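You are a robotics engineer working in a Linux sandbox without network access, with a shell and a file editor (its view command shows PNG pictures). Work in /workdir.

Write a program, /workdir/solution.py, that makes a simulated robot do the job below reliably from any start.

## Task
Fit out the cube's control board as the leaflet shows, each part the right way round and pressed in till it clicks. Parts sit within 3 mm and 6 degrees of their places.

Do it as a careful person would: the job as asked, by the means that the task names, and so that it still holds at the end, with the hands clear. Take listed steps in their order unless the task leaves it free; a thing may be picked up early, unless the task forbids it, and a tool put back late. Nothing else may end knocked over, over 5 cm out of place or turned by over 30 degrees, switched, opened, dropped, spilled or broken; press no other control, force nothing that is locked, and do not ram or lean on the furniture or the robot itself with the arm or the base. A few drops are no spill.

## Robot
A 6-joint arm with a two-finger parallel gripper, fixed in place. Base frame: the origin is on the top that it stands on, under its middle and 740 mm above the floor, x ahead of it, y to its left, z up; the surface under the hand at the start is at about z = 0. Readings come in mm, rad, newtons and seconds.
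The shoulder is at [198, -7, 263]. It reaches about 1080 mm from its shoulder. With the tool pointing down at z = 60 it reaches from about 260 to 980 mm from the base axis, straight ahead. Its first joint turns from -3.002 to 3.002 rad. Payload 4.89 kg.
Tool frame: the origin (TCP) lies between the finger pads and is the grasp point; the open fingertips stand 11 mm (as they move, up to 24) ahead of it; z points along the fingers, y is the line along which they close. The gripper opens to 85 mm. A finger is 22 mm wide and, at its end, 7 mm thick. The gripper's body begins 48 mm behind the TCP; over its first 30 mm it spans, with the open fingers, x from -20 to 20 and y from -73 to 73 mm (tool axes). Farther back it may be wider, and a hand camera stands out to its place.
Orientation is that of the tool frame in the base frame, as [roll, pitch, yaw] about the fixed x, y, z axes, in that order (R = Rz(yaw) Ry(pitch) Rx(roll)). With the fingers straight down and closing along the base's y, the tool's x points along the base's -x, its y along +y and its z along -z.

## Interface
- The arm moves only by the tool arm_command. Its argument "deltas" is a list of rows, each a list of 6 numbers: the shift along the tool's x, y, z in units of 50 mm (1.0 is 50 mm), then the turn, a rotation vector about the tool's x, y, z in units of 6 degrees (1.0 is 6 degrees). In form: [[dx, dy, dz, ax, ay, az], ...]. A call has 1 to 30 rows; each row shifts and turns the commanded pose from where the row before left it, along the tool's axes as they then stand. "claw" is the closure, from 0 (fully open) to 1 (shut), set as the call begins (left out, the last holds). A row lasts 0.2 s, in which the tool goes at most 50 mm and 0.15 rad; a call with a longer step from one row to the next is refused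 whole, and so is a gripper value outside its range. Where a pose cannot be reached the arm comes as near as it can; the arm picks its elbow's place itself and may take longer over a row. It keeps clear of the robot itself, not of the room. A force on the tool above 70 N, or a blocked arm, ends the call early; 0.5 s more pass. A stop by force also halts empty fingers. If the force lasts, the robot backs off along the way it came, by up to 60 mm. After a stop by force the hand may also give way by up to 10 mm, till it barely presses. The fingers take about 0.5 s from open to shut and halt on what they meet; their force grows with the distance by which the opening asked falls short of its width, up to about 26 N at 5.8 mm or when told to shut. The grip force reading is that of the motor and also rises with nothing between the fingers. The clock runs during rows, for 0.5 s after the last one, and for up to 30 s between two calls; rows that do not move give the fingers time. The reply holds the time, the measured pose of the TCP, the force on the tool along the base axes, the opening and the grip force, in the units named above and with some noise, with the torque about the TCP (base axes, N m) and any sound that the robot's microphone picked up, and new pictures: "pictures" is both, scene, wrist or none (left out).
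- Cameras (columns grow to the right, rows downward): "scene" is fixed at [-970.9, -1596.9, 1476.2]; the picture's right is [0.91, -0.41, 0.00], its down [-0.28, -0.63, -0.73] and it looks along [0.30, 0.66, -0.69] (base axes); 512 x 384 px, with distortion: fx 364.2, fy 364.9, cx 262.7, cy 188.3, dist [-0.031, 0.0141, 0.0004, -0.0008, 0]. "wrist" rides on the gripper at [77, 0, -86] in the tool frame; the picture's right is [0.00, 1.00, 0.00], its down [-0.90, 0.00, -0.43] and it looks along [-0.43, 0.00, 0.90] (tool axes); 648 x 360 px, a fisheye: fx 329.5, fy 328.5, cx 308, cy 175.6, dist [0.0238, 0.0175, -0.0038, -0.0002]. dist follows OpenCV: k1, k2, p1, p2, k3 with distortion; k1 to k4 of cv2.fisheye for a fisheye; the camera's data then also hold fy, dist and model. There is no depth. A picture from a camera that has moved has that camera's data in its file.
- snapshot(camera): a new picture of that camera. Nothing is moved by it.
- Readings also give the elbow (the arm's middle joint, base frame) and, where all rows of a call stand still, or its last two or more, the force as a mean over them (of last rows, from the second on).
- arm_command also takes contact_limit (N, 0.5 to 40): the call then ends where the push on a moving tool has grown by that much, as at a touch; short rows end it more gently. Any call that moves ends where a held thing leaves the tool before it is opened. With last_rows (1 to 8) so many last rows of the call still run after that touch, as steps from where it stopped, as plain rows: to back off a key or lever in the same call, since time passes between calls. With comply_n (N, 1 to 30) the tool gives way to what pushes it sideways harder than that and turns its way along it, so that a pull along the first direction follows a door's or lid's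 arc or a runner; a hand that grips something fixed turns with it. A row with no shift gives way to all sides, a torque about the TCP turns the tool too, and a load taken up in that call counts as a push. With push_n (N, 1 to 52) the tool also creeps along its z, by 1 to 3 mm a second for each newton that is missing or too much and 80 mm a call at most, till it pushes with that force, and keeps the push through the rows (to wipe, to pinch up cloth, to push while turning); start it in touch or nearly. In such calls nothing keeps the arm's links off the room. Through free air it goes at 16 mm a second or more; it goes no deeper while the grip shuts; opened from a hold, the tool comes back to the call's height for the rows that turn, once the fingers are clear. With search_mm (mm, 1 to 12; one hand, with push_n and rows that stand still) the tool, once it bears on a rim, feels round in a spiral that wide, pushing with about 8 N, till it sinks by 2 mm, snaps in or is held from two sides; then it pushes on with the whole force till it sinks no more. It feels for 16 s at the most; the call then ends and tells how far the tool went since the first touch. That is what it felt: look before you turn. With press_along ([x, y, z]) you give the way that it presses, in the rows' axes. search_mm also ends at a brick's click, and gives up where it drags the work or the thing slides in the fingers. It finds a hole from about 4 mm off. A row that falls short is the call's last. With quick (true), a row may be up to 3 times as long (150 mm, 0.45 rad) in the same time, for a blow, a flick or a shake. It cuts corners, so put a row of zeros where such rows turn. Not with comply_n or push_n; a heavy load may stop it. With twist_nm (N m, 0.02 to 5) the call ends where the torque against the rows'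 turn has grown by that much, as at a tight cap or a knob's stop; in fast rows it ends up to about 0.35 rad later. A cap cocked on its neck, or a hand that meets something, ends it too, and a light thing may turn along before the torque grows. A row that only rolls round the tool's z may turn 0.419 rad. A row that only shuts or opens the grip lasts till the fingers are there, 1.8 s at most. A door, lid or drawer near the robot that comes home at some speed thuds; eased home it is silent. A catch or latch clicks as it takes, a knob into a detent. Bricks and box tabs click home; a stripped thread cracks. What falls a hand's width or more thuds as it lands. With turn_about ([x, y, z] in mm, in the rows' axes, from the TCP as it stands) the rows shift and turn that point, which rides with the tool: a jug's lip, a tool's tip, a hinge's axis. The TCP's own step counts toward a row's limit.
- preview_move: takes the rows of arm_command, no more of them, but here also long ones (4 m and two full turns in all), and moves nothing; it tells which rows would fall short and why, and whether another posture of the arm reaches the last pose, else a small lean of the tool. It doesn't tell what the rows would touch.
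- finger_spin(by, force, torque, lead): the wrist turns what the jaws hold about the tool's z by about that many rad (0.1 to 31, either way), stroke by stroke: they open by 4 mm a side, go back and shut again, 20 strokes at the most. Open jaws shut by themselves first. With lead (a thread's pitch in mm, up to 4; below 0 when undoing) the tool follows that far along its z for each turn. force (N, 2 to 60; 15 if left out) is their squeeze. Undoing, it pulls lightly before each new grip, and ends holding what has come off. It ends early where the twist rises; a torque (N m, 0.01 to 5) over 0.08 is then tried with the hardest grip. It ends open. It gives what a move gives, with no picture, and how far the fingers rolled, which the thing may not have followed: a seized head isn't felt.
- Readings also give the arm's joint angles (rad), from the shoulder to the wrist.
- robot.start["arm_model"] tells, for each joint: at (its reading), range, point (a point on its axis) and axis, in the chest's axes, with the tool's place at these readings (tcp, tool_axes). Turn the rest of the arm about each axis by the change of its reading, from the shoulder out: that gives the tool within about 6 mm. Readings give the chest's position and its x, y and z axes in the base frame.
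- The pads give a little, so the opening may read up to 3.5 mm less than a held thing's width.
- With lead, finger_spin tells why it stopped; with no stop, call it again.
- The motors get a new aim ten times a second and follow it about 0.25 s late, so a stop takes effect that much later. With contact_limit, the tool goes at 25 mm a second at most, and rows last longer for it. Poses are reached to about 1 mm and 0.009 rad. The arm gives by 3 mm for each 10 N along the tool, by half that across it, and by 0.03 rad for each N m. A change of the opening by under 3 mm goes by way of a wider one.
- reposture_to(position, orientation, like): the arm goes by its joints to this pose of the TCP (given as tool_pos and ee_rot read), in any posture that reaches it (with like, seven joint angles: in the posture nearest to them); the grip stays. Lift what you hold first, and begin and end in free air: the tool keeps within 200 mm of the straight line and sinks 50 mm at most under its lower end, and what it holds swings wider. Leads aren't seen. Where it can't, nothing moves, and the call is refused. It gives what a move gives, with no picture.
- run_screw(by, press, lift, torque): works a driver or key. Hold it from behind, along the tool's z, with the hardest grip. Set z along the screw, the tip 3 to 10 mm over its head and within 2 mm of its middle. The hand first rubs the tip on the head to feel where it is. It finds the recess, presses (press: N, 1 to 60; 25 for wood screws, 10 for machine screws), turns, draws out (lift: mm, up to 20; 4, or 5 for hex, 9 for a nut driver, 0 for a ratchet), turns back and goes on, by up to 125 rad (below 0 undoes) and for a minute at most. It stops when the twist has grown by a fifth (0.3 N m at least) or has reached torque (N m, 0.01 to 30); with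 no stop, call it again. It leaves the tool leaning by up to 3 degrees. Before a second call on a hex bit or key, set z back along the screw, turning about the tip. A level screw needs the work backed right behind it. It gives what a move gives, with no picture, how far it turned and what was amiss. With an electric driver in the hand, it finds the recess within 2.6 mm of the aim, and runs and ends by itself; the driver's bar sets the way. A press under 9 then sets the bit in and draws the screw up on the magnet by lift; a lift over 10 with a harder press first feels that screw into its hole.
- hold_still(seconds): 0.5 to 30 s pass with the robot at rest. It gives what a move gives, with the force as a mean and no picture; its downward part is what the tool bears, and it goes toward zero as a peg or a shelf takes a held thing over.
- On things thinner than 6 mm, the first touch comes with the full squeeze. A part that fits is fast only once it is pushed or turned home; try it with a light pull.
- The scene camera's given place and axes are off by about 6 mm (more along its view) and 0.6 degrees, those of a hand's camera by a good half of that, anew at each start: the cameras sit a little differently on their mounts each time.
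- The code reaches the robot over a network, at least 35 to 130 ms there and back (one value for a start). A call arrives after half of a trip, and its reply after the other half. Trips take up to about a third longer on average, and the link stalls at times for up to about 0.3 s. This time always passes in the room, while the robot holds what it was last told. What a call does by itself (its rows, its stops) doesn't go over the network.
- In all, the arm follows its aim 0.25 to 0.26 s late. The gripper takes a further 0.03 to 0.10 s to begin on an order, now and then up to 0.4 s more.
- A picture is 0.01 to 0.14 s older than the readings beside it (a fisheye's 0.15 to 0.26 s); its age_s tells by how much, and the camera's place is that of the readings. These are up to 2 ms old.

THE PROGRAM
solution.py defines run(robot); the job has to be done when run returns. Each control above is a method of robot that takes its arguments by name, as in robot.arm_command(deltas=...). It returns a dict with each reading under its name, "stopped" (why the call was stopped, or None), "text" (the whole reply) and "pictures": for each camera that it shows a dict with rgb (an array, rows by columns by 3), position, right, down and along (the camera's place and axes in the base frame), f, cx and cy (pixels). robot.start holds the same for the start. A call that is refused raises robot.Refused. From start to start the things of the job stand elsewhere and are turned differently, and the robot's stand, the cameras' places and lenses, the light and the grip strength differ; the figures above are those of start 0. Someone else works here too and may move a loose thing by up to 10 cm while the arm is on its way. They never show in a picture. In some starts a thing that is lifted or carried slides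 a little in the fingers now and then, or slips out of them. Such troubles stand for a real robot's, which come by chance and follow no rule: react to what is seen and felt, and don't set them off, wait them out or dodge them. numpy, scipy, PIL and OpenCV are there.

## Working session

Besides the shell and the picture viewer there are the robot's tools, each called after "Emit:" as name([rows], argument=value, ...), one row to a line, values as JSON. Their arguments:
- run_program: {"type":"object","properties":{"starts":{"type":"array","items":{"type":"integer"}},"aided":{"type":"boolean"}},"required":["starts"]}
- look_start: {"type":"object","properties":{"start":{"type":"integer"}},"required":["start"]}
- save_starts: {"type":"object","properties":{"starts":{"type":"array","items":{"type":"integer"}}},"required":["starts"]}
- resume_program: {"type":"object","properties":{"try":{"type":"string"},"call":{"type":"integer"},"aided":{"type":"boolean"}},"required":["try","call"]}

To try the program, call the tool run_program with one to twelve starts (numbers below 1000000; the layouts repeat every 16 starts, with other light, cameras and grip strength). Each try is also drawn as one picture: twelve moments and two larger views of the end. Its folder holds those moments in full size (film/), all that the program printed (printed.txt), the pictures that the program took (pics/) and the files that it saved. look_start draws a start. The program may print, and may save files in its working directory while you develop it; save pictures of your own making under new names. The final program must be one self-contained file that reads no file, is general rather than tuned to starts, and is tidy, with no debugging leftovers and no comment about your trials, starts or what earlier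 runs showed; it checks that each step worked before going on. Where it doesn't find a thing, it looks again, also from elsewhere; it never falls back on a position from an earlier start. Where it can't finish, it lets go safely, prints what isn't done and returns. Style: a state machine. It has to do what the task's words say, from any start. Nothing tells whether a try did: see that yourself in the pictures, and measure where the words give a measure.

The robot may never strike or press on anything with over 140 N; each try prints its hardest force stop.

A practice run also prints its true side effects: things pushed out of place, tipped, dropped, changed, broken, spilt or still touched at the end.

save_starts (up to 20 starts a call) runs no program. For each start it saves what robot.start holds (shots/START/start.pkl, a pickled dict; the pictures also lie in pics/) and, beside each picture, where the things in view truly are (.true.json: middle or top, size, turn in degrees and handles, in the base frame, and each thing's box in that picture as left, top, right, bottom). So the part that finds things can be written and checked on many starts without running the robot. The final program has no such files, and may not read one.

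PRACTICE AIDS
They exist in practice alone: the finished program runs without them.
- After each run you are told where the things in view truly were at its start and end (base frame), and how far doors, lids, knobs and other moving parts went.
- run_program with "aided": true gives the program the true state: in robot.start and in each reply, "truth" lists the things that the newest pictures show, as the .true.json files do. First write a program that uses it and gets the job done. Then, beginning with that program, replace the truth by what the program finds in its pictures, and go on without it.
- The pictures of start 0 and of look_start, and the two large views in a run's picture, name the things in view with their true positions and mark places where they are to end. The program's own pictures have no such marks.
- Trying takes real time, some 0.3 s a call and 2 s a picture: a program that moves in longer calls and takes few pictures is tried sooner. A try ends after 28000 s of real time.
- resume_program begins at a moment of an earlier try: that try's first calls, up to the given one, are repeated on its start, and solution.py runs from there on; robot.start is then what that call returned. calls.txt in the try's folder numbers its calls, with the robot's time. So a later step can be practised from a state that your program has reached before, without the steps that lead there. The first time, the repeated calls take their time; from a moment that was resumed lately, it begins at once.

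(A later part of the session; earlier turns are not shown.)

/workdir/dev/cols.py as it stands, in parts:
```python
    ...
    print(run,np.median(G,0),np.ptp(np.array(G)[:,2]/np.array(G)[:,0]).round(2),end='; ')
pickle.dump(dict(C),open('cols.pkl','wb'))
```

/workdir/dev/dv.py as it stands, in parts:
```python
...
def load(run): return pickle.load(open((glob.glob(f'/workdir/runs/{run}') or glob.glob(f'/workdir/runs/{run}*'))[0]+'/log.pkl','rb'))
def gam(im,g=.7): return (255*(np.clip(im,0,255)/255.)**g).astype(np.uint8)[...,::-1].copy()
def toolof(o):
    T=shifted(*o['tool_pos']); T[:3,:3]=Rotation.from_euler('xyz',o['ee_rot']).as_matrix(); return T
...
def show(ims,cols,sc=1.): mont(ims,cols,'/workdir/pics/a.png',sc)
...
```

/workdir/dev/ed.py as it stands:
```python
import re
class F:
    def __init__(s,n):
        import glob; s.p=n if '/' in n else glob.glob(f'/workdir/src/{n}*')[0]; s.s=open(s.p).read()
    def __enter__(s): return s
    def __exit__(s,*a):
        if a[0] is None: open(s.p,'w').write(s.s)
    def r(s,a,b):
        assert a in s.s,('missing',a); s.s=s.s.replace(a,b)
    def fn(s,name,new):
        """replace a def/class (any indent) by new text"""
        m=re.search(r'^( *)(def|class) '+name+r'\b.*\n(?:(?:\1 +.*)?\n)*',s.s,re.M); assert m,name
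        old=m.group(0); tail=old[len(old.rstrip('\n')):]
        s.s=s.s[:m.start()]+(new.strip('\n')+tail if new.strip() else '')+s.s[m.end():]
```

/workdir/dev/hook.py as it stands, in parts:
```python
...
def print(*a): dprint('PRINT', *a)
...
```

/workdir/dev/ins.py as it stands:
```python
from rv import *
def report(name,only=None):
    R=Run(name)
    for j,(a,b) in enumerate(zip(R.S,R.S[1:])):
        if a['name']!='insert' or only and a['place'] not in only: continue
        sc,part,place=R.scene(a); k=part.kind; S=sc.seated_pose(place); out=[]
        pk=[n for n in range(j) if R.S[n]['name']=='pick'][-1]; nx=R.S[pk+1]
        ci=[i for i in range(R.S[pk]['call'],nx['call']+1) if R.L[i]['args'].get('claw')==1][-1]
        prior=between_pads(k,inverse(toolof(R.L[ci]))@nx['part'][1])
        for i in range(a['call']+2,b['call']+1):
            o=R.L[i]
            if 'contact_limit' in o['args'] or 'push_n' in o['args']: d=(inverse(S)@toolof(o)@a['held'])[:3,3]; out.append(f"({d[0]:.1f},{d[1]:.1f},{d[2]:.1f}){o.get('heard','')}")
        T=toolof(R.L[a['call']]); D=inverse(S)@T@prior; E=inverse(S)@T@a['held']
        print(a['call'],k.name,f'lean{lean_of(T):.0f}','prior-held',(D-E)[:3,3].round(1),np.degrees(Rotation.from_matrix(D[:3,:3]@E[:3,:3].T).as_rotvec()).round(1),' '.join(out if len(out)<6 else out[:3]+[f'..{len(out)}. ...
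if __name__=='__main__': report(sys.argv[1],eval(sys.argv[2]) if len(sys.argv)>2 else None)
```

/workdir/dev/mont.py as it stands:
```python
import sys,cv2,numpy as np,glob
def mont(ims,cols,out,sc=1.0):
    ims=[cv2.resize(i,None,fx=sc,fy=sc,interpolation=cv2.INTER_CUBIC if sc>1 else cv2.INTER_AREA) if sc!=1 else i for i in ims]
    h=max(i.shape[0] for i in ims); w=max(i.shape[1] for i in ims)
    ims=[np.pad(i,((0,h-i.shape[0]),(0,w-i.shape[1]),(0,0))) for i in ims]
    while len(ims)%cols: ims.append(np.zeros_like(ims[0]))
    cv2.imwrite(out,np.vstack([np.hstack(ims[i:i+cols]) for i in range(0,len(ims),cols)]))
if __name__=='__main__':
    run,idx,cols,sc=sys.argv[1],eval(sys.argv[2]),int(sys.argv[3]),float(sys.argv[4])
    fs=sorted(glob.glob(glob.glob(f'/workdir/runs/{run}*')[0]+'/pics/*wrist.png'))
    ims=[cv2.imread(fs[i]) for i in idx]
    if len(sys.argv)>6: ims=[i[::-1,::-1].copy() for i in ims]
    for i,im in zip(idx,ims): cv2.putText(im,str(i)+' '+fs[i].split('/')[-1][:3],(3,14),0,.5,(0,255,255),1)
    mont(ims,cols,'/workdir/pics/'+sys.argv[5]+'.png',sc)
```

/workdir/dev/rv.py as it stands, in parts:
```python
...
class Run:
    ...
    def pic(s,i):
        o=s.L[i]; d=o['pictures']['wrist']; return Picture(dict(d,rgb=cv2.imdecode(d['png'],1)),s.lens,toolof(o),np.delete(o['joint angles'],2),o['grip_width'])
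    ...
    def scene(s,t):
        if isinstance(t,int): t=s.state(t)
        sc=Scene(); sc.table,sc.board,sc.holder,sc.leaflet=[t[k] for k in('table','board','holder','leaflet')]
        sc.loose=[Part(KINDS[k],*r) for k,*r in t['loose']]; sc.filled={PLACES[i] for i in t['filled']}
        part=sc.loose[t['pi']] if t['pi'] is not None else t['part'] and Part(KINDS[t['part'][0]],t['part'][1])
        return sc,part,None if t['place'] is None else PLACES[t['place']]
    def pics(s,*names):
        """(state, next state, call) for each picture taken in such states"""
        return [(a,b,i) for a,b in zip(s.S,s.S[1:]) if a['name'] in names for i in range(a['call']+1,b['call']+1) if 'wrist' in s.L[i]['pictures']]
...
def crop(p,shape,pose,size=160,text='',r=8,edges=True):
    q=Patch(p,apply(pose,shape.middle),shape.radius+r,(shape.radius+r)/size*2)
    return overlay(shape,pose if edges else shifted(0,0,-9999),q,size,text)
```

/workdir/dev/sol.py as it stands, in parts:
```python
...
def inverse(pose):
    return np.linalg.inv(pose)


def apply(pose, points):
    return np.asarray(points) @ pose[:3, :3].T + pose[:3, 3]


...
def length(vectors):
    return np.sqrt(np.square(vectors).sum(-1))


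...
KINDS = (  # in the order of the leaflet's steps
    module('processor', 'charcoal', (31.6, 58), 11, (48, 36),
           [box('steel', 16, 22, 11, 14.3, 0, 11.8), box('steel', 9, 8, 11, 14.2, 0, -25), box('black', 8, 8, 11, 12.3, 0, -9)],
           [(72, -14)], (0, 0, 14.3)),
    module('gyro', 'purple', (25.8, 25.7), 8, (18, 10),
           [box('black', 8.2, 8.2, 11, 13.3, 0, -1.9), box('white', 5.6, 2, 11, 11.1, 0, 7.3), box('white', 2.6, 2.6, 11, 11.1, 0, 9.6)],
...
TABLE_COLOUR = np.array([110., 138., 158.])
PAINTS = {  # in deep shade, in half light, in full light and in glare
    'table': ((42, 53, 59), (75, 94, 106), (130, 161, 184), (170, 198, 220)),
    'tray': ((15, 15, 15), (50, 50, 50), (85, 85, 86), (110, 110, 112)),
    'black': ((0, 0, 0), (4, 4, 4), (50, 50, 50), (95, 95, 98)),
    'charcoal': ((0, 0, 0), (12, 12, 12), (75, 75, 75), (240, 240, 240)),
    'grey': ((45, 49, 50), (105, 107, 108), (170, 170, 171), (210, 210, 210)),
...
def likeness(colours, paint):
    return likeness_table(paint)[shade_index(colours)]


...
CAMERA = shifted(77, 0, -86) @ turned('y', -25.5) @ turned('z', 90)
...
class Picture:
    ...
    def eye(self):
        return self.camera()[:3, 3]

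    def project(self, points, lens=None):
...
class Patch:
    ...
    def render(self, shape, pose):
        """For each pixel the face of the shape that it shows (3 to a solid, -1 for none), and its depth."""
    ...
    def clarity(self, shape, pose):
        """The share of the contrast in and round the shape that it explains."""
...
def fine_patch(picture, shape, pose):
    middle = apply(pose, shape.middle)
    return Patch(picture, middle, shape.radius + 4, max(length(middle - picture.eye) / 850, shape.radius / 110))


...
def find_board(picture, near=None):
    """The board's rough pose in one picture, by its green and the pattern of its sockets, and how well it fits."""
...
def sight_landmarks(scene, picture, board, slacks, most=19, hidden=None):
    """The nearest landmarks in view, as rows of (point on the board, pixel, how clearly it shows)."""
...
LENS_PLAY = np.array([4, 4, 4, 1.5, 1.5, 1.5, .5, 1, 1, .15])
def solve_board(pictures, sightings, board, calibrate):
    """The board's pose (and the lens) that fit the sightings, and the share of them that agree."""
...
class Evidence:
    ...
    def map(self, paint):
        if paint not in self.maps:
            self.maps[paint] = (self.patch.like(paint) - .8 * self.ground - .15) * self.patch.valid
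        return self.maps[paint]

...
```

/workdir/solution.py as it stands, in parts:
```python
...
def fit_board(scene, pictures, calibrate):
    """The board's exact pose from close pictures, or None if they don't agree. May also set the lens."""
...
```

View /workdir/pics/a.png

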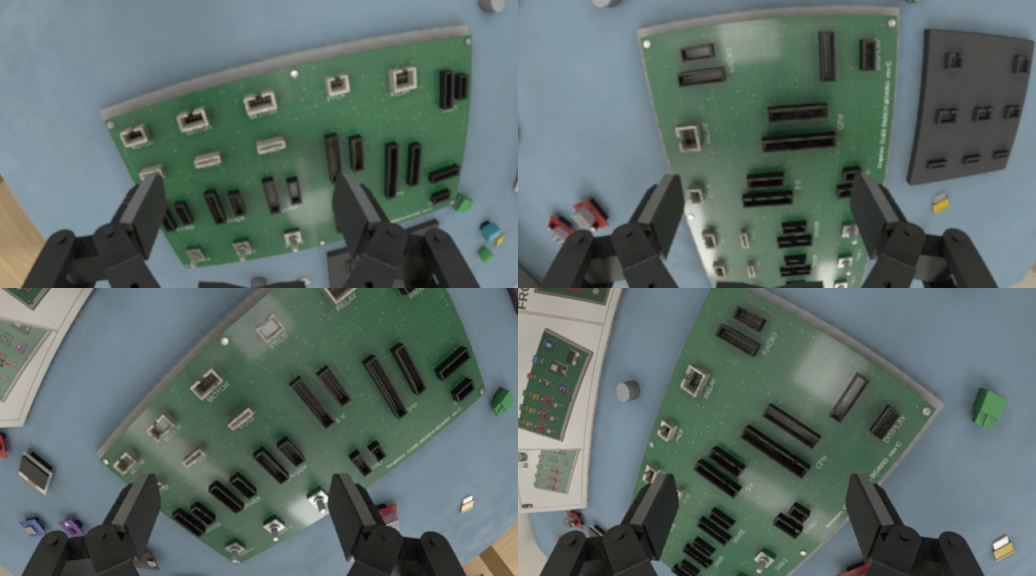

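```bash
cd /workdir/dev && python - <<'E'
from ed import F
with F('50') as f:
    f.fn('fit_board','''
def calibrate_lens(scene, pictures):
    """Sets the lens by close pictures of the board. Returns the board's exact pose, or None if they don't agree."""
    boards, lens = [find_board(picture, scene.board)[0] for picture in pictures], pictures[0].lens
    for slacks in ((2, 1.5, 1, .5), (2, 1.5, 1, .5, .2), (1, .5, .2, .15), (.3, .15, .15)):
        sightings = [sight_landmarks(scene, picture, board, slacks) for picture, board in zip(pictures, boards)]
        if sum(map(len, sightings)) < 12:
            break
        board, lens[:], share = solve_board(pictures, sightings, boards[-1], calibrate=True)
        boards = [board] * len(pictures)
    else:
        if share > .85 and (abs(lens) < 3 * LENS_PLAY + 2).all():
            return board
    lens[:] = 0
''')
with F('90') as f: f.r("fit_board(scene, pictures, calibrate=True)","calibrate_lens(scene, pictures)")
E
cat > t_cal.py <<'E'
from rv import *
sb=sol.solve_board
def sp(*a,**k):
    r=sb(*a,**k); print('  ',round(r[2],2),r[1][:6],end=''); return r
sol.solve_board=sp
def cal(name,n=0):
    R=Run(name); A=[(a,b) for a,b in zip(R.S,R.S[1:]) if a['name']=='calibrate']
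    for a,b in A[n:n+1]:
        R.lens=np.zeros(10); sc,_,_=R.scene(a)
        P=[R.pic(i) for i in range(a['call']+1,b['call']+1) if R.L[i]['pictures']][:4]
        bd=calibrate_lens(sc,P); print(bd is not None and bd[:2,3],[t['centre'] for t in R.L[0]['truth'] if 'board' in t['name']])
for s in (2,4,10): cal(f'015_start{s}',0)
cal('015_start2',1)
E
python t_cal.py; cd ..; for s in 1 4 5 6 10; do echo start $s; (cd dev; python ins.py 015_start$s | cut -c1-170); done
```

```text
   0.25 [ 0.08  4.1  -1.59  1.11 -0.24  0.53]   0.33 [ 0.22  6.28 -2.39  2.16 -0.17 -0.05]   0.63 [ 0.48  7.42 -3.37  2.67  0.25 -0.43]   0.82 [ 0.35  7.94 -4.27  2.99  0.36 -0.66]False [[540.0, -262.0, 19.0]]
   0.3 [ 3.83 -0.81 -1.42  0.03 -1.16 -0.31]   0.69 [ 3.05 -0.34 -2.23 -0.19 -0.58  0.09]   0.96 [ 2.49  0.53 -2.64  0.13 -0.33  0.14]   1.0 [ 2.08  0.72 -2.74  0.3  -0.09  0.21][479.85 300.21] [[480.0, 300.0, 19.0]]
   0.65 [ 1.72  1.57  2.98  0.83 -0.96  0.25]   0.81 [ 1.35  1.49  5.16  0.6  -0.69 -0.03]   0.96 [ 1.02  0.95  5.48  0.35 -0.5   0.11]   1.0 [ 0.82  0.64  5.56  0.19 -0.35  0.19][ 330.36 -394.11] [[330.0, -394.0, 19.0]]
   0.26 [-2.25  3.54 -1.76  0.85  0.43 -0.11]   0.27 [-1.88  4.58 -2.64  1.29  0.42  0.14]   0.51 [-2.04  6.42 -3.62  2.09  0.54  0.24]   0.8 [-2.3   8.03 -5.01  3.    0.77  0.24]False [[540.0, -262.0, 19.0]]
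start 1
41 processor lean20 prior-held [0. 0. 0.] [0. 0. 0.] (0.4,-0.3,3.6) release
63 regulator lean0 prior-held [-0.9 -0.   0.6] [-0.  0.  0.] (0.9,0.0,7.6) (0.9,0.4,8.4) (1.0,-0.0,7.0) ..7.. (1.0,0.0,7.8) (0.8,0.0,5.0) recover
94 regulator lean0 prior-held [-1.4 -0.   1.9] [ 0. -0. -0.] (1.6,0.7,4.7) (-1.1,0.4,6.0) (1.7,0.1,1.0) release
114 display lean0 prior-held [2.1 0.  2.3] [-0.  0.  0.] (-1.4,0.6,-0.7) release
132 radio lean0 prior-held [0. 0. 0.] [0. 0. 0.]  recover
149 radio lean1 prior-held [0. 0. 0.] [0. 0. 0.] (-0.1,0.3,1.9) release
168 radio lean0 prior-held [0. 0. 0.] [0. 0. 0.] (1.3,0.3,1.7) release
184 driver lean10 prior-held [-0.7 -0.   0.9] [0. 0. 0.] (-0.1,2.3,6.7) (1.0,-0.3,-1.1)snap release
197 driver lean10 prior-held [-1.3 -0.   2.1] [0. 0. 0.] (1.6,-0.4,-1.9)snap release
208 driver lean11 prior-held [-1.3  0.   2. ] [ 0.  0. -0.] (1.6,-0.2,-1.8)snap release
220 fuse lean36 prior-held [ 0.  -0.1  0.8] [-0. -0.  0.] (-0.0,0.2,4.8) (0.2,-0.8,3.6) release
237 fuse lean41 prior-held [-0.  -0.1  1.6] [-0. -0.  0.] (0.7,1.0,4.7) (0.8,0.8,4.5) release
280 green block lean5 prior-held [0. 0. 0.] [0. 0. 0.] (-0.2,0.2,-0.4)snap release
306 green block lean0 prior-held [0. 0. 0.] [0. 0. 0.] (-0.3,-0.0,0.2)snap release
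319 green block lean5 prior-held [0. 0. 0.] [0. 0. 0.] (0.0,0.0,0.4)snap release
331 relay lean0 prior-held [0. 0. 0.] [0. 0. 0.] (0.6,0.3,3.8) release
377 orange block lean0 prior-held [0. 0. 0.] [0. 0. 0.] (-0.2,-0.0,1.2) release
394 knob lean0 prior-held [0. 0. 0.] [0. 0. 0.] (-0.2,0.0,-0.5)snap release
407 knob lean0 prior-held [0. 0. 0.] [0. 0. 0.] (0.0,0.3,1.0)snap release
420 knob lean20 prior-held [0. 0. 0.] [0. 0. 0.] (-0.2,-0.0,-0.5)snap release
start 4
20 processor lean1 prior-held [-1.7  0.   1.4] [ 0.  0. -0.] (1.4,0.1,4.3) release
35 gyro lean10 prior-held [0. 0. 0.] [0. 0. 0.] (0.5,0.2,1.8) release
51 regulator lean15 prior-held [0. 0. 0.] [0. 0. 0.] (-0.1,0.1,0.0)snap release
63 display lean5 prior-held [0. 0. 0.] [0. 0. 0.] (-0.9,-0.8,0.0)snap release
75 radio lean0 prior-held [0. 0. 0.] [0. 0. 0.] (0.5,0.2,6.0) (0.4,-0.3,1.3) release
93 driver lean5 prior-held [-1.1 -0.   0.3] [0. 0. 0.] (1.0,0.0,-0.3)snap release
105 driver lean10 prior-held [0. 0. 0.] [0. 0. 0.] (0.4,-0.2,0.1)snap release
125 driver lean10 prior-held [-0.7  0.   0.7] [0. 0. 0.] (1.1,-0.3,-0.5)snap release
168 fuse lean31 prior-held [-0.   0.2  0.7] [ 0. -0.  0.] (0.3,0.5,5.6) (0.4,0.8,4.2) release
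187 fuse lean31 prior-held [ 0.  -0.3  0.3] [-0. -0.  0.] (0.2,-0.4,3.7) release
215 green block lean0 prior-held [0. 0. 0.] [0. 0. 0.] (-0.4,-0.4,-0.5)snap release
226 green block lean0 prior-held [0. 0. 0.] [0. 0. 0.] (-0.6,0.0,0.1)snap release
237 green block lean0 prior-held [0. 0. 0.] [0. 0. 0.] (0.8,-0.1,1.4)snap release
248 relay lean0 prior-held [0. 0. 0.] [0. 0. 0.] (-0.8,0.3,6.1) (-0.6,0.1,3.6) release
277 orange block lean1 prior-held [0. 0. 0.] [0. 0. 0.] (-0.2,0.3,-0.4)snap release
290 knob lean10 prior-held [0. 0. 0.] [0. 0. 0.] (0.4,-0.3,-0.5)snap release
301 knob lean0 prior-held [0. 0. 0.] [0. 0. 0.] (-0.2,-0.1,-0.3)snap release
314 knob lean5 prior-held [0. 0. 0.] [0. 0. 0.] (0.3,-0.1,0.8) release
start 5
42 processor lean5 prior-held [-1.7 -0.   1.8] [0. 0. 0.] (1.9,-0.0,0.4) release
58 gyro lean9 prior-held [0. 0. 0.] [0. 0. 0.] (-0.1,0.2,0.0)snap release
70 regulator lean20 prior-held [-3.1 -0.   1.2] [ 0. -0.  0.] (-0.2,-0.4,6.9) (2.6,0.1,1.9) release
89 display lean5 prior-held [-0.  -0.4  1.9] [-0. -0.  0.] (0.2,0.7,4.3) release
105 radio lean0 prior-held [ 1.1  0.  -0.4] [-0. -0. -0.] (-1.3,-0.3,1.3) release
120 driver lean10 prior-held [-1.9  0.   1.8] [ 0. -0.  0.] (1.0,0.6,-1.7) release
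135 driver lean10 prior-held [-1.6 -0.   2.2] [ 0. -0.  0.] (1.1,-0.4,-0.8) release
151 driver lean10 prior-held [ 1.  -0.   0.4] [-0. -0.  0.] (-1.1,0.3,-0.2)snap release
174 fuse lean31 prior-held [0.  0.3 0.4] [0. 0. 0.] (0.1,1.2,7.8) (-0.8,-0.5,4.3) release
194 fuse lean31 prior-held [0.  0.1 0.5] [0. 0. 0.] (0.0,0.8,7.8) (-0.6,-1.6,4.2) release
240 green block lean0 prior-held [0. 0. 0.] [0. 0. 0.] (0.0,-0.2,0.1)snap release
252 green block lean0 prior-held [0. 0. 0.] [0. 0. 0.] (-0.7,-0.8,-0.0)snap release
290 relay lean0 prior-held [0. 0. 0.] [0. 0. 0.] (-0.0,-1.0,7.7) (-0.3,1.2,6.5) (-0.1,-0.0,7.7) ..7.. (-0.2,-0.4,7.8) (-0.1,1.0,6.5) recover
335 orange block lean0 prior-held [ 0.   1.1 -0.3] [-0. -0.  0.] (-0.0,-0.9,0.2)snap release
346 knob lean0 prior-held [0. 0. 0.] [0. 0. 0.] (-0.5,-0.1,0.7) release
361 knob lean0 prior-held [0. 0. 0.] [0. 0. 0.] (-0.1,0.2,0.8) release
377 knob lean0 prior-held [0. 0. 0.] [0. 0. 0.] (-0.3,0.2,-0.5)snap release
start 6
19 processor lean15 prior-held [ 0.7 -0.  -2.3] [-0. -0.  0.] (-0.5,0.3,8.1) (-0.4,-0.3,4.4) release
51 regulator lean0 prior-held [0. 0. 0.] [0. 0. 0.] (-0.3,0.2,1.3)snap release
63 display lean5 prior-held [-0.  -0.2 -1. ] [-0.  0.  0.] (0.3,-0.5,3.5) release
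79 radio lean0 prior-held [0. 0. 0.] [0. 0. 0.] (-0.9,0.8,1.8) release
94 driver lean10 prior-held [ 0.6 -0.  -3. ] [ 0. -0. -0.] (-1.2,-0.4,2.7)snap release
105 driver lean10 prior-held [ 0.9 -0.  -2.6] [0. 0. 0.] (-1.5,0.0,2.8)snap release
116 driver lean10 prior-held [ 0.6 -0.  -2.3] [0. 0. 0.] (-0.9,-0.6,2.3)snap release
139 fuse lean31 prior-held [ 0.  -0.4  0.6] [-0.  0. -0.] (-0.5,-0.4,3.9) release
156 fuse lean31 prior-held [-0.   0.3 -0.1] [-0. -0.  0.] (0.3,0.1,4.9) (0.3,0.2,4.7) (0.1,-0.8,4.4) release
178 fuse lean36 prior-held [-0.   0.3 -0.1] [-0. -0.  0.] (0.1,0.1,4.2) release
206 green block lean20 prior-held [0. 0. 0.] [0. 0. 0.] (0.3,-1.0,6.2) (0.1,-1.2,6.0) (-0.5,-1.5,0.2)snap release
244 green block lean0 prior-held [0. 0. 0.] [0. 0. 0.] (-0.5,0.0,0.1)snap release
256 green block lean0 prior-held [0. 0. 0.] [0. 0. 0.] (-0.4,-0.4,0.2)snap release
267 relay lean0 prior-held [0. 0. 0.] [0. 0. 0.] (-0.1,0.2,5.5) (0.2,0.2,5.6) (-0.1,-0.2,3.8) release
298 orange block lean5 prior-held [-0.   0.5 -0.9] [ 0. -0.  0.] (-0.5,-0.2,0.9)snap release
329 knob lean0 prior-held [0. 0. 0.] [0. 0. 0.] (0.3,0.0,-0.3)snap release
341 knob lean10 prior-held [0. 0. 0.] [0. 0. 0.] (-0.2,-0.0,-0.4)snap release
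352 knob lean0 prior-held [0. 0. 0.] [0. 0. 0.] (-0.3,0.2,-0.4)snap release
start 10
20 processor lean25 prior-held [0.  1.3 0.1] [-0. -0.  0.] (0.1,-0.4,6.8) (0.1,-1.2,0.9)snap release
33 gyro lean10 prior-held [0. 0. 0.] [0. 0. 0.] (-0.1,0.1,5.7) (-0.0,-0.1,-0.3)snap release
47 regulator lean0 prior-held [0. 0. 0.] [0. 0. 0.] (-0.1,0.1,2.5) release
63 display lean5 prior-held [0. 0. 0.] [0. 0. 0.] (0.8,0.3,2.3) release
78 radio lean0 prior-held [0. 0. 0.] [0. 0. 0.] (0.5,0.0,2.9) release
93 driver lean0 prior-held [0. 0. 0.] [0. 0. 0.] (-0.3,0.3,1.3) release
108 driver lean10 prior-held [0. 0. 0.] [0. 0. 0.] (-0.2,-0.4,-0.0)snap release
120 driver lean10 prior-held [0. 0. 0.] [0. 0. 0.] (-0.1,-0.5,-0.1)snap release
132 fuse lean36 prior-held [-0.   0.2  1.2] [ 0. -0.  0.] (1.1,0.8,5.1) (0.9,0.3,4.0) release
151 fuse lean36 prior-held [-0.   0.5  0.7] [-0.  0. -0.] (-0.6,-0.4,4.0) release
168 fuse lean36 prior-held [-0.  -0.1 -0. ] [-0. -0.  0.] (0.1,0.6,3.6) release
198 green block lean0 prior-held [0. 0. 0.] [0. 0. 0.] (-0.9,-0.1,0.3)snap release
209 green block lean0 prior-held [0. 0. 0.] [0. 0. 0.] (-0.5,0.5,0.2)snap release
241 relay lean0 prior-held [0. 0. 0.] [0. 0. 0.] (0.5,0.3,3.9) release
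268 orange block lean0 prior-held [ 0.   1.  -0.6] [-0.  0.  0.] (-0.2,-0.4,0.2)snap release
280 knob lean0 prior-held [0. 0. 0.] [0. 0. 0.] (-0.6,-0.2,1.0) release
295 knob lean0 prior-held [0. 0. 0.] [0. 0. 0.] (-0.4,0.4,-0.3)snap release
307 knob lean0 prior-held [0. 0. 0.] [0. 0. 0.] (-0.4,-0.5,-0.2)snap release
```

```bash
cd /workdir/dev && cat > t_cal.py <<'E'
from rv import *
def given(R):
    o=R.L[0]; d=o['pictures']['wrist']; C=np.eye(4); C[:3,:3]=np.c_[d['right'],d['down'],d['along']]; C[:3,3]=d['position']
    D=inverse(toolof(o)@CAMERA)@C; return np.r_[D[:3,3],100*Rotation.from_matrix(D[:3,:3]).as_rotvec()],[d[k] for k in('f','fy','cx','cy')],d['dist']
def cal(name,n=0):
    R=Run(name); A=[(a,b) for a,b in zip(R.S,R.S[1:]) if a['name']=='calibrate']; print(name,*given(R))
    for a,b in A[n:n+1]:
        R.lens=np.zeros(10); sc,_,_=R.scene(a)
        P=[R.pic(i) for i in range(a['call']+1,b['call']+1) if R.L[i]['pictures']][:4]
        B=[find_board(p,sc.board)[0] for p in P]; t=time.time()
        for it,sl in enumerate([(2,1.5,1,.5)]*3+[(1,.5,.2)]*3+[(.3,.15,.15)]*6):
            S=[sight_landmarks(sc,p,bd,sl) for p,bd in zip(P,B)]
            bd,R.lens[:],sh=solve_board(P,S,B[-1],True); B=[bd]*4
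            e=np.vstack([p.project(apply(bd,r[:,:3]))-r[:,3:5] for p,r in zip(P,S)])
            if it in(2,5,8,11): print('  ',round(sh,2),R.lens,bd[:2,3],np.quantile(length(e),(.5,.9)),round(time.time()-t))
for s,n in ((2,0),(2,1),(6,0),(1,0)): cal(f'015_start{s}',n)
E
python t_cal.py
```

```text
015_start2 [ 0.28 -0.7   1.    0.07  0.02  0.12] [329.5, 328.5, 308.0, 175.6] [ 0.02  0.02 -0.   -0.  ]
   0.37 [-0.01  7.52 -3.09  2.76 -0.18 -0.23  0.15  1.08 -0.07  0.08] [ 540.09 -262.71] [2.25 4.38] 12
   0.71 [-0.94  8.95 -5.11  3.34  0.79 -0.69  0.39  3.21  0.08 -0.03] [ 540.01 -262.24] [1.19 2.45] 19
   0.8 [-1.5   8.86 -5.13  3.28  0.45 -0.66  0.24  1.17  0.04 -0.06] [ 539.87 -262.06] [0.88 1.89] 26
   0.76 [-1.76  8.71 -5.24  3.15  0.55 -0.38  0.3   1.05 -0.15 -0.03] [ 539.7  -262.02] [1.   1.97] 33
015_start2 [ 0.28 -0.7   1.    0.07  0.02  0.12] [329.5, 328.5, 308.0, 175.6] [ 0.02  0.02 -0.   -0.  ]
   0.25 [-1.25  4.65 -2.87  1.25  0.13  0.11  0.35  0.15 -0.23  0.05] [ 539.78 -262.45] [2.51 3.66] 11
   0.82 [-2.04  7.3  -7.01  2.22  0.56  0.24  2.76  0.42 -0.16  0.38] [ 539.86 -262.1 ] [0.89 2.34] 19
   1.0 [-1.13  3.38 -6.36 -0.18 -0.2  -0.03  0.13 -0.23 -0.01  0.03] [ 539.86 -262.06] [0.36 0.65] 26
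   1.0 [-1.11  3.29 -6.38 -0.23 -0.21 -0.02  0.13 -0.22 -0.01  0.03] [ 539.86 -262.07] [0.36 0.64] 33
015_start6 [ 0.21 -0.3   0.86  0.08 -0.01  0.02] [329.5, 328.5, 308.0, 175.6] [ 0.02  0.02 -0.   -0.  ]
   0.87 [-5.    1.68  3.9   0.52  0.35  0.72  0.06 -0.16  1.07  0.04] [ 299.85 -430.05] [0.75 2.17] 9
   1.0 [-4.58  0.71  4.    0.29  0.09  0.6   0.06 -0.27  0.12  0.01] [ 299.88 -429.99] [0.29 0.76] 17
   1.0 [-4.55  0.59  4.05  0.27  0.06  0.56  0.03 -0.31  0.02 -0.01] [ 299.88 -429.98] [0.25 0.65] 24
   1.0 [-4.55  0.59  4.05  0.27  0.06  0.56  0.03 -0.31  0.02 -0.01] [ 299.88 -429.98] [0.25 0.65] 30
015_start1 [-0.2  -0.47  0.99  0.02  0.11  0.04] [329.5, 328.5, 308.0, 175.6] [ 0.02  0.02 -0.   -0.  ]
   0.84 [ 2.07  3.06  4.18  0.23  0.39  0.18  0.18 -0.33  0.04  0.01] [299.88 419.88] [0.81 3.33] 10
   1.0 [ 2.31  2.39  4.42 -0.17  0.3   0.16  0.1  -0.11  0.2  -0.01] [299.91 419.96] [0.39 0.74] 18
   1.0 [ 2.39  2.29  4.46 -0.19  0.27  0.2   0.09 -0.08  0.13 -0.02] [299.93 419.97] [0.34 0.56] 24
   1.0 [ 2.39  2.29  4.46 -0.18  0.26  0.2   0.09 -0.08  0.13 -0.02] [299.93 419.97] [0.34 0.56] 31
```

```bash
cd /workdir/dev && cat held.py; for s in 1 4 5; do python held.py 015_start$s | cut -c1-150; done
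```

```text
from rv import *
def held_cases(R):
    out=[]
    for j,(a,b) in enumerate(zip(R.S,R.S[1:])):
        if a['name']=='pick' and b['held'] is not None:
            k=KINDS[a['part'][0]]; ci=[i for i in range(a['call'],b['call']+1) if R.L[i]['args'].get('claw')==1][-1]
            prior=between_pads(k,inverse(toolof(R.L[ci]))@b['part'][1]); calls=[b['call']]
            if b['name']=='carry': calls+=[i for i in range(b['call']+1,R.S[j+2]['call']+1)]
            out.append((k,prior,[i for i in calls if 'wrist' in R.L[i]['pictures']]))
    return out
if __name__=='__main__':
  R=Run(sys.argv[1])
  for k,prior,calls in held_cases(R):
    if len(calls)<2: continue
    i=calls[1]; T=toolof(R.L[i])@prior; m=apply(T,k.shape.middle); print(i,k.name,m.round(1),round(yaw_of(T),1),round(180-lean_of(T),1),R.truth(i,k,m),R.L[i]['grip_width'])
23 processor [287.8 347.   55.8] -89.8 0.1 [] 46.9
41 processor [285.8 347.5  59.1] -89.8 0.3 ([286.0, 350.0, 64.0], -84.0, 11) 58.9
63 regulator [311.9 399.5  65. ] -90.1 0.4 ([312.0, 400.0, 65.0], -90.0, 1) 46.1
94 regulator [310.6 399.8  64.1] -90.2 0.2 ([311.0, 400.0, 64.0], -91.0, 1) 46.4
114 display [251.8 299.9  60.7] -90.2 0.1 ([252.0, 300.0, 61.0], -90.0, 0) 38.1
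132 radio [345.9 297.   59.2] -90.1 0.1 ([346.0, 297.0, 57.0], -90.0, 0) 39.7
149 radio [346.3 298.1  58.6] -90.1 0.4 ([346.0, 298.0, 59.0], -90.0, 1) 40.0
168 radio [346.  298.8  58.8] -90.1 0.2 ([346.0, 300.0, 61.0], -90.0, 1) 40.1
184 driver [292.6 542.6  66. ] -90.0 0.1 ([293.0, 542.0, 66.0], -90.0, 0) 36.1
197 driver [293.9 498.   65.1] -90.2 0.4 ([294.0, 498.0, 65.0], -90.0, 0) 36.1
208 driver [293.  448.9  65.1] -90.0 0.2 ([293.0, 449.0, 65.0], -90.0, 1) 35.8
220 fuse [335.9 540.9  63.5] 90.2 0.2 ([335.0, 541.0, 62.0], 89.0, 1) 19.1
237 fuse [336.5 497.   63.9] 89.9 0.2 ([334.0, 498.0, 62.0], 87.0, 3) 19.6
255 fuse [335.6 448.6  62.7] 90.3 0.1 ([332.0, 449.0, 63.0], 90.0, 23) 19.2
280 green block [366.8 539.7  66.1] -90.1 0.3 ([367.0, 540.0, 67.0], -90.0, 1) 17.0
306 green block [367.2 495.2  63.8] -90.1 0.1 ([367.0, 495.0, 64.0], -90.0, 1) 13.8
319 green block [368.2 450.9  64.3] -90.0 0.3 ([368.0, 451.0, 64.0], -90.0, 1) 14.1
331 relay [361.9 347.8  65. ] -90.0 0.2 ([362.0, 349.0, 65.0], -90.0, 0) 16.1
377 orange block [366.7 398.4  62.5] -90.1 0.2 ([367.0, 398.0, 63.0], -90.0, 1) 12.0
394 knob [241.9 541.3  59.6] -89.9 0.2 [] 17.8
407 knob [240.4 495.5  60.3] -89.8 0.0 [] 17.5
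420 knob [240.6 448.   61.4] -90.1 0.3 [] 17.7
20 processor [550.8 285.1  62.3] -0.1 0.0 ([551.0, 285.0, 62.0], 0.0, 0) 58.0
35 gyro [502.2 245.9  57.3] 0.1 0.3 ([502.0, 246.0, 57.0], 0.0, 0) 25.9
51 regulator [502.1 311.5  64.8] 0.3 0.2 ([502.0, 312.0, 65.0], 0.0, 0) 45.7
63 display [600.4 251.4  63.1] 0.2 0.2 ([600.0, 252.0, 64.0], 1.0, 2) 38.2
75 radio [600.7 345.7  58.5] 0.2 0.1 ([601.0, 346.0, 59.0], 1.0, 0) 39.9
93 driver [357.3 291.9  64. ] 0.2 0.0 ([358.0, 292.0, 64.0], 0.0, 0) 35.9
105 driver [405.1 291.5  63.2] -0.1 0.4 ([405.0, 291.0, 63.0], 0.0, 0) 36.1
116 driver [189.2 258.8  63.6] 79.5 2.0 [] 0.0
125 driver [448.2 291.5  60.7] 0.2 0.1 ([449.0, 291.0, 61.0], 0.0, 0) 36.0
137 fuse [397.3 337.6  61.8] 167.6 9.4 [] 0.0
168 fuse [357.8 335.9  62.4] -179.7 0.1 ([358.0, 334.0, 62.0], -179.0, 1) 19.1
187 fuse [402.7 337.3  64. ] -179.7 0.2 ([402.0, 337.0, 63.0], -180.0, 2) 19.2
215 green block [358.4 370.1  65.8] -0.1 0.3 ([358.0, 370.0, 66.0], 0.0, 1) 13.8
226 green block [403.7 367.9  63.6] -0.0 0.2 ([404.0, 368.0, 63.0], 0.0, 0) 13.8
237 green block [447.7 367.4  62.3] 0.4 0.3 ([448.0, 367.0, 61.0], 0.0, 0) 14.1
248 relay [550.1 363.8  66.2] 0.6 0.1 [] 16.0
277 orange block [499.  366.9  64.7] 0.6 0.6 ([499.0, 367.0, 65.0], 1.0, 1) 12.1
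290 knob [357.7 240.1  60.4] 0.6 0.4 [] 17.7
301 knob [403.3 241.4  61.2] 0.3 0.2 ([403.0, 241.0, 61.0], 65.0, 0) 17.7
314 knob [452.4 241.3  60.5] 0.7 0.0 [] 18.1
42 processor [ 552.8 -198.2   62. ] -48.4 0.3 ([553.0, -198.0, 62.0], -49.0, 0) 57.9
58 gyro [ 491.  -185.6   58.6] -48.2 0.5 ([491.0, -186.0, 59.0], -48.0, 1) 26.3
70 regulator [ 538.8 -139.6   64.3] -48.4 0.4 ([539.0, -140.0, 64.0], -48.0, 1) 45.9
89 display [ 561.3 -254.    59.5] -48.6 0.1 ([561.0, -254.0, 56.0], -49.0, 4) 37.9
105 radio [ 632.6 -194.1   59.6] -48.0 0.1 ([633.0, -194.0, 61.0], -48.0, 3) 40.0
120 driver [428.6 -47.   65.3] -48.6 0.2 ([429.0, -47.0, 65.0], -49.0, 1) 35.9
135 driver [460.2 -82.1  66.7] -48.7 0.4 ([460.0, -82.0, 67.0], -49.0, 1) 36.0
151 driver [ 490.6 -117.4   64.8] -48.5 0.2 ([491.0, -118.0, 65.0], -49.0, 0) 36.1
174 fuse [462.4 -16.4  61.6] -48.6 0.2 ([463.0, -15.0, 61.0], -50.0, 1) 19.1
192 fuse [492.5 -51.5  62.4] 131.3 0.3 ([491.0, -52.0, 62.0], 129.0, 1) 19.2
240 green block [483.9   2.3  63.6] -48.5 0.1 ([484.0, 2.0, 64.0], -48.0, 1) 14.1
252 green block [515.3 -32.6  62.8] -48.7 0.3 ([515.0, -33.0, 63.0], -49.0, 0) 13.8
290 relay [ 608.6 -145.2   65.3] -48.4 0.2 ([609.0, -145.0, 65.0], 132.0, 0) 15.9
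335 orange block [ 580.8 -103.7   63.4] -48.6 0.1 ([581.0, -104.0, 64.0], -48.0, 0) 12.1
346 knob [390.2 -81.4  58.9] -47.9 0.2 [] 17.7
361 knob [ 420.2 -113.9   59.8] -48.7 0.3 ([420.0, -114.0, 60.0], 88.0, 0) 17.7
377 knob [ 451.8 -148.    58.9] -48.7 0.2 [] 18.0
```

```bash
cd /workdir; sed -n '/== choose/,$p' runs/015_start1/dev.txt | head -75 | cut -c1-140 | grep -v "== choose\|== recover\|PRINT\|== make_plan"; cd dev; cat > t_see.py <<'E'
from rv import *
# t_see.py run:call[,call] ... -> whole pictures
ims=[]
for a in sys.argv[3:]:
    r,cs=a.split(':'); R=Run(r)
    for c in cs.split(','):
        im=gam(R.pic(int(c)).data['rgb']); cv2.putText(im,f'{r}:{c}',(2,14),0,.5,(0,0,255)); ims.append(im)
show(ims,int(sys.argv[1]),float(sys.argv[2]))
E
```

```text
== look (0, 'processor') call 14 cpu 26
    15 97.7 28  [371.3, 635.5, 86.6] [0.1, -0.1, -0.4] w 85.2    
    16 100.1 9  [379.0, 771.4, 72.3] [0.04, 0.38, 0.19] w 85.2 PIC   
   locate_part ([371.8, 768.8, 7.1], -87.7, 'tilt', 0, 'q', 0.7, 1)
plan direct 0.8 flip 1 lean 0.0 0.0 w 58.0 h 2.5 open 72.0 65.0 way 3 3
== pick (0, 'processor') call 16 cpu 29
    17 108.7 28  [374.8, 770.1, 73.1] [0.5, 0.4, 0.2] w 72.1    
    18 111.4 11  [372.0, 768.4, 74.0] [-0.09, 0.41, -0.02] w 72.1 PIC   
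   locate_part ([371.8, 768.8, 7.2], -87.8, 'tilt', 0, 'q', 0.67, 2)
    19 116.0 10 L6 [370.7, 769.0, 25.2] [0.5, 0.3, -0.5] w 72.1    
    20 117.0 2 L4 [372.7, 768.4, 22.4] [0.4, -0.3, 0.5] w 72.1    
    21 118.7 2  [372.8, 768.4, 22.5] [0.06, -0.07, 0.18] w 57.8    
    22 120.4 6  [372.2, 767.8, 74.5] [-0.26, 0.05, 0.18] w 57.8 PIC   
   locate_held ([0.0, 0.0, 0.0], [-0.0, 0.0, -0.0])
== carry (0, 'processor') call 22 cpu 31
    23 126.8 28  [287.8, 346.6, 71.1] [0.21, -0.33, 0.13] w 46.9 PIC   
   locate_held ([1.16, -0.0, -0.5], [-0.0, 0.0, 0.0])
SETBACK carry the part is not in the fingers as it was
    24 127.8 2  [287.8, 346.5, 71.0] [0.17, -0.01, 0.24] w 0.1  stopped in row 2: the held thing left the tool; the commanded pose is now th
SETBACK recover stopped in row 2: the held thing left the tool; the commanded pose is now the measured one
    25 128.7 2  [287.8, 346.6, 71.0] [0.1, -0.31, -0.22] w 0.1    
    26 129.5 1  [288.0, 346.5, 76.0] [-0.2, -0.6, 1.0] w 0.1    
== search (0, 'processor') call 26 cpu 31
    27 135.4 21  [345.5, 254.6, 325.1] [-0.14, -0.12, 0.45] w 85.3 PIC   
== look (0, 'processor') call 27 cpu 34
    28 140.8 17  [290.5, 361.3, 88.7] [-0.07, 0.25, -0.72] w 85.3 PIC   
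   locate_part ([285.5, 345.3, 23.8], -98.0, 'tilt', 0, 'q', 0.27, 1)
plan direct 1.4 flip 1 lean 15.0 15.0 w 58.0 h 4.5 open 72.0 65.0 way 3 3
== pick (0, 'processor') call 28 cpu 36
    29 145.9 13  [285.3, 340.4, 79.1] [-0.03, 0.02, -0.12] w 72.3 PIC   
   locate_part ([285.9, 345.5, 23.8], -97.8, 'tilt', 0, 'q', 0.26, 2)
    30 150.0 7 L6 [285.5, 341.9, 47.1] [-0.6, -0.9, -0.7] w 72.3    
    31 151.2 3 L4 [285.9, 341.7, 42.6] [0.0, -0.2, -0.5] w 72.3    
    32 152.8 2  [285.9, 341.6, 42.8] [0.11, -0.09, 0.52] w 59.6    
    33 154.0 2  [285.9, 341.6, 42.1] [0.08, -0.01, 0.27] w 72.1    
SETBACK pick the fingers did not close on the part
    34 155.2 3  [284.9, 339.9, 80.0] [0.5, -0.9, -0.6] w 72.1    
== look (0, 'processor') call 34 cpu 38
    35 158.1 10  [283.6, 356.3, 88.6] [-0.14, 0.03, -0.38] w 84.6 PIC   
   locate_part ([286.9, 344.6, 23.7], -96.0, 'tilt', 0, 'q', 0.37, 1)
plan direct 1.7 flip 1 lean 20.0 20.0 w 58.0 h 4.5 open 72.0 65.0 way 3 3
== pick (0, 'processor') call 35 cpu 40
    36 163.1 12  [287.0, 341.2, 78.7] [0.13, -0.35, 0.25] w 72.1 PIC   
   locate_part ([286.0, 345.6, 23.8], -97.1, 'tilt', 0, 'q', 0.3, 2)
    37 166.8 7 L6 [285.2, 341.9, 47.2] [0.4, -0.9, 0.4] w 72.1    
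    38 168.0 3 L4 [286.1, 342.2, 42.3] [-0.2, -0.1, 0.0] w 72.1    
    39 169.5 2  [285.8, 341.8, 42.6] [-0.56, -0.37, 0.25] w 58.9    
    40 171.1 5  [288.1, 342.1, 78.3] [-0.05, 0.07, -0.16] w 58.9 PIC   
   locate_held ([0.0, 0.0, 0.0], [0.0, -0.0, -0.0])
== carry (0, 'processor') call 40 cpu 42
    41 172.6 4  [285.8, 343.8, 78.0] [0.19, -0.06, 0.0] w 58.9 PIC   
   locate_held ([0.0, 0.0, 0.0], [0.0, -0.0, -0.0])
   track_board [0.2, 0.5, 0.0, 0.0, 0.0, 0.1]
== insert (0, 'processor') call 41 cpu 43
    42 174.8 6 L6 [285.8, 344.5, 53.4] [-0.1, -0.1, -0.3] w 58.9    
    43 178.0 15 L12 [286.2, 343.5, 46.2] [-0.5, -0.7, 4.3] w 58.9  stopped in row 13  
== release (0, 'processor') call 43 cpu 43
    44 178.8 1  [286.0, 343.7, 46.5] [1.3, -2.4, 2.3] w 58.9    
    45 180.0 2  [285.7, 344.8, 46.4] [0.14, -0.62, 0.4] w 65.6    
    46 181.5 5  [286.0, 343.0, 78.4] [0.18, 0.06, -0.21] w 65.6 PIC   
== check (0, 'processor') call 46 cpu 43
   stands_in_socket True
```

```bash
cd /workdir; cat > dev/ev.sh <<'E'
#!/bin/sh
# ev.sh RUN : setbacks with the state line and last locate before them
awk '/^== /{s=$0} /locate_part/{l=$0} /^plan/{p=$0} /^    [0-9]/{c=$1} /^SETBACK/{sub(/^== [a-z_]* /,"",s); sub(/ call.*/,"",s); sub(/^SETBACK /,""); sub(/ *locate_part/,"",l); print c, s, substr($0,1,70), (($1=="pick"||$1=="look"||$1=="make_plan")?l:"")}' /workdir/runs/$1/dev.txt
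E
chmod +x dev/ev.sh; for s in 1 4 5 6 10; do echo start $s; dev/ev.sh 015_start$s | grep -v calibrate; done
```

```text
start 1
23 (0, 'processor') carry the part is not in the fingers as it was 
24 (0, 'processor') recover stopped in row 2: the held thing left the tool; the commanded  
33 (0, 'processor') pick the fingers did not close on the part  ([285.9, 345.5, 23.8], -97.8, 'tilt', 0, 'q', 0.26, 2)
53 (1, 'gyro') make_plan the gyro cannot be grasped as it lies  ([565.3, 687.3, 6.7], 105.7, 'tilt', 0, 'q', 0.29, 1)
54 (1, 'gyro') make_plan the gyro cannot be grasped as it lies  ([565.3, 687.1, 6.7], 105.6, 'tilt', 0, 'q', 0.33, 1)
78 (2, 'regulator') insert the regulator does not enter its socket 
133 (4, 'radio') insert the hand met something on its way down 
153 (4, 'radio') press there is no room to press the part home 
258 (10, 'fuse') carry stopped in row 9: the held thing left the tool; the commanded po 
273 (10, 'fuse') search no fuse is to be seen 
342 (15, 'orange block') pick the orange block is not where it was seen  ([506.5, 134.0, 6.9], 123.6, 'tilt', 90, 'q', -0.91, 2)
343 (15, 'orange block') look the orange block is not where it was seen  ([437.9, 103.4, 12.0], -47.5, 'tilt', 180, 'q', -0.54, 1)
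start 4
116 (7, 'driver') carry stopped in row 10: the held thing left the tool; the commanded p 
137 (8, 'fuse') carry stopped in row 14: the held thing left the tool; the commanded p 
196 (10, 'fuse') make_plan the fuse cannot be grasped as it lies  ([439.2, 350.2, 18.7], -168.9, 'tilt', 86, 'q', 0.53, 1)
197 (10, 'fuse') make_plan the fuse cannot be grasped as it lies  ([439.1, 350.0, 18.7], -169.1, 'tilt', 86, 'q', 0.52, 1)
start 5
212 (10, 'fuse') set_down stopped in row 28: the held thing left the tool; the commande 
217 (10, 'fuse') pick the fuse is not where it was seen  ([663.1, -356.9, 19.2], 172.4, 'tilt', 89, 'q', -0.28, 2)
220 (10, 'fuse') make_plan the fuse cannot be grasped as it lies  ([663.8, -356.7, 12.1], -103.0, 'tilt', 86, 'q', 0.26, 1)
259 (13, 'green block') pick the green block is not where it was seen  ([928.7, -132.9, 6.9], -145.6, 'tilt', 90, 'q', 0.14, 2)
264 (13, 'green block') pick the green block is not where it was seen  ([928.6, -132.8, 6.9], -146.1, 'tilt', 90, 'q', 0.15, 2)
267 (13, 'green block') pick the green block is not where it was seen  ([928.6, -132.8, 6.9], -145.6, 'tilt', 90, 'q', 0.2, 2)
270 (13, 'green block') pick the green block is not where it was seen  ([928.8, -132.9, 6.9], -145.8, 'tilt', 90, 'q', 0.07, 2)
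275 (13, 'green block') pick the green block is not where it was seen  ([928.6, -132.9, 6.9], -145.9, 'tilt', 90, 'q', 0.16, 2)
305 (14, 'relay') insert the relay does not enter its socket 
315 (15, 'orange block') pick the orange block is not where it was seen  ([716.3, -227.4, 6.9], -30.4, 'tilt', 90, 'q', 0.24, 2)
start 6
31 (1, 'gyro') pick the gyro is not where it was seen  ([228.2, -178.3, 6.7], -114.8, 'tilt', 0, 'q', 0.19, 2)
33 (1, 'gyro') look the gyro is not where it was seen  ([228.1, -178.1, 6.7], -114.8, 'tilt', 0, 'q', 0.25, 1)
37 (1, 'gyro') pick the gyro is not where it was seen  ([228.3, -178.3, 6.7], -115.0, 'tilt', 0, 'q', 0.2, 2)
40 (1, 'gyro') pick the gyro is not where it was seen  ([227.6, -178.2, 6.6], -114.9, 'tilt', 0, 'q', 0.25, 2)
43 (1, 'gyro') pick the gyro is not where it was seen  ([228.1, -178.1, 6.6], -115.0, 'tilt', 0, 'q', 0.22, 2)
316 (16, 'knob') carry the part does not come to rest over its socket 
start 10
179 (11, 'green block') pick the green block is not where it was seen  ([182.2, -611.0, 6.9], 72.9, 'tilt', 90, 'q', 0.06, 2)
216 (13, 'green block') pick the green block is not where it was seen  ([182.3, -611.0, 6.9], 72.4, 'tilt', 90, 'q', 0.06, 2)
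220 (13, 'green block') pick the green block is not where it was seen  ([182.0, -611.0, 6.9], 72.5, 'tilt', 90, 'q', 0.05, 2)
223 (13, 'green block') pick the green block is not where it was seen  ([182.2, -611.4, 6.9], 73.8, 'tilt', 90, 'q', 0.05, 2)
226 (13, 'green block') pick the green block is not where it was seen  ([182.1, -610.8, 6.9], 73.1, 'tilt', 90, 'q', 0.04, 2)
230 (13, 'green block') pick the green block is not where it was seen  ([182.1, -611.0, 6.9], 72.6, 'tilt', 90, 'q', 0.03, 2)
231 (14, 'relay') look the relay is not where it was seen  ([297.2, -789.9, 13.0], -44.1, 'tilt', 180, 'q', -0.9, 1)
```

```bash
cd /workdir/dev; cat > t_crop.py <<'E'
from rv import *
import re
# t_crop.py cols size r run:call,... -> crop round the part of the state after that call, with the located pose
ims=[]; cols,size,r=map(int,sys.argv[1:4])
for a in sys.argv[4:]:
    rn,cs=a.split(':'); R=Run(rn)
    for c in map(int,cs.split(',')):
        t=[t for t in R.S if t['call']>=c][0]; sc,part,place=R.scene(t)
        ims.append(crop(R.pic(c),part.kind.shape,part.pose,size,f'{rn[9:]}:{c}',r))
show(ims,cols)
E
python t_crop.py 5 200 22 015_start1:28,29,53,54 015_start4:196,197 015_start5:217,220,259,315 015_start6:31,33,37 015_start10:179,216
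```

```text
(no output)
```

View /workdir/pics/a.png

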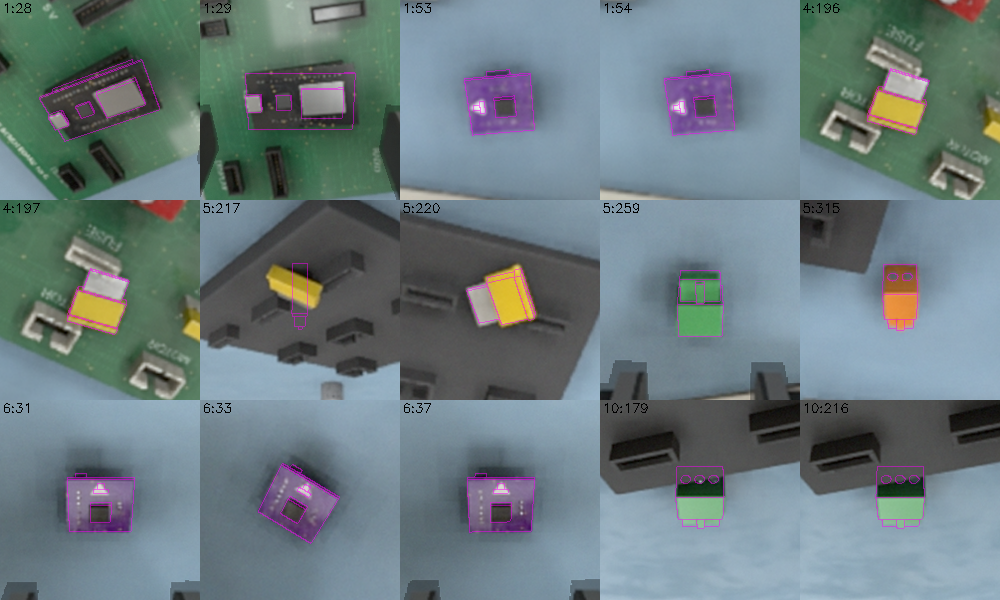

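```bash
cd /workdir/dev; cat > t_col.py <<'E'
from rv import *
D=[]
for rn in ['014_start0','013_start4','012_start6']+[f'015_start{s}' for s in (1,4,5,6,10)]:
    R=Run(rn)
    for a,b,i in R.pics('look','pick'):
        if R.L[i]['grip_width']<5 or not b['part'] or (a['name']=='pick' and i==b['call'] and b['held'] is not None): continue
        k=KINDS[b['part'][0]]; T=b['part'][1]; p=fine_patch(R.pic(i),k.shape,T); cl=p.clarity(k.shape,T)
        if cl<.7: continue
        f=p.render(k.shape,T)[0]
        for u in np.unique(f):
            m=cv2.erode((f==u).astype(np.uint8),np.ones((7,7)))*p.valid>0
            if u>=0 and m.sum()*p.step**2>10: D.append((k.shape.solids[u//3].paint,rn,i,p.image[m][::max(m.sum()//30,1)],m.sum()*p.step**2))
pickle.dump(D,open('cols.pkl','wb'))
E
python t_col.py; cat > t_col2.py <<'E'
from dv import *
D=pickle.load(open('cols.pkl','rb')); ims=[]
for paint in PAINTS:
    F=[d for d in D if d[0]==paint]
    if not F: continue
    C=np.vstack([d[3] for d in F]); L=likeness(C,paint); im=np.full((250,250,3),255,np.uint8)
    def xy(c):
        c=np.array(c,float); m=c.mean(-1)+20; return np.stack([125+100*(c[...,0]-c[...,1])/m/1.41,125-100*(c[...,0]+c[...,1]-2*c[...,2])/m/2.45],-1).astype(int)
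    cv2.line(im,(125,0),(125,250),(200,200,200)); cv2.line(im,(0,125),(250,125),(200,200,200))
    for q,l in zip(xy(C),L): cv2.circle(im,q.tolist(),0,(0,int(200*l),int(255*(1-l))))
    cv2.polylines(im,[xy(PAINTS[paint])],False,(255,0,0)); cv2.circle(im,xy(TABLE_COLOUR).tolist(),3,(255,150,0))
    cv2.putText(im,f'{paint} {L.mean():.2f} {np.quantile([likeness(d[3],paint).mean() for d in F],.1):.2f}',(2,12),0,.45,(0,0,0)); ims.append(im)
show(ims,5,.85)
E
python t_col2.py
```

```text
Traceback (most recent call last):
  File "/workdir/dev/t_col.py", line 4, in <module>
    R=Run(rn)
  File "/workdir/dev/rv.py", line 4, in __init__
    s.dir=(glob.glob(f'/workdir/runs/{name}') or glob.glob(f'/workdir/runs/{name}*'))[0]; s.L=pickle.load(open(s.dir+'/log.pkl','rb')); s.S=pickle.load(open(s.dir+'/states.pkl','rb')); s.lens=s.S[-1]['lens']
                                                                                                          ~~~~^^^^^^^^^^^^^^^^^^^^^^^
FileNotFoundError: [Errno 2] No such file or directory: '/workdir/runs/013_start4/log.pkl'
Traceback (most recent call last):
  File "/workdir/dev/t_col2.py", line 13, in <module>
    show(ims,5,.85)
    ~~~~^^^^^^^^^^^
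  File "/workdir/dev/dv.py", line 19, in show
    def show(ims,cols,sc=1.): mont(ims,cols,'/workdir/pics/a.png',sc)
                              ~~~~^^^^^^^^^^^^^^^^^^^^^^^^^^^^^^^^^^^
  File "/workdir/dev/mont.py", line 4, in mont
    h=max(i.shape[0] for i in ims); w=max(i.shape[1] for i in ims)
ValueError: max() iterable argument is empty
```

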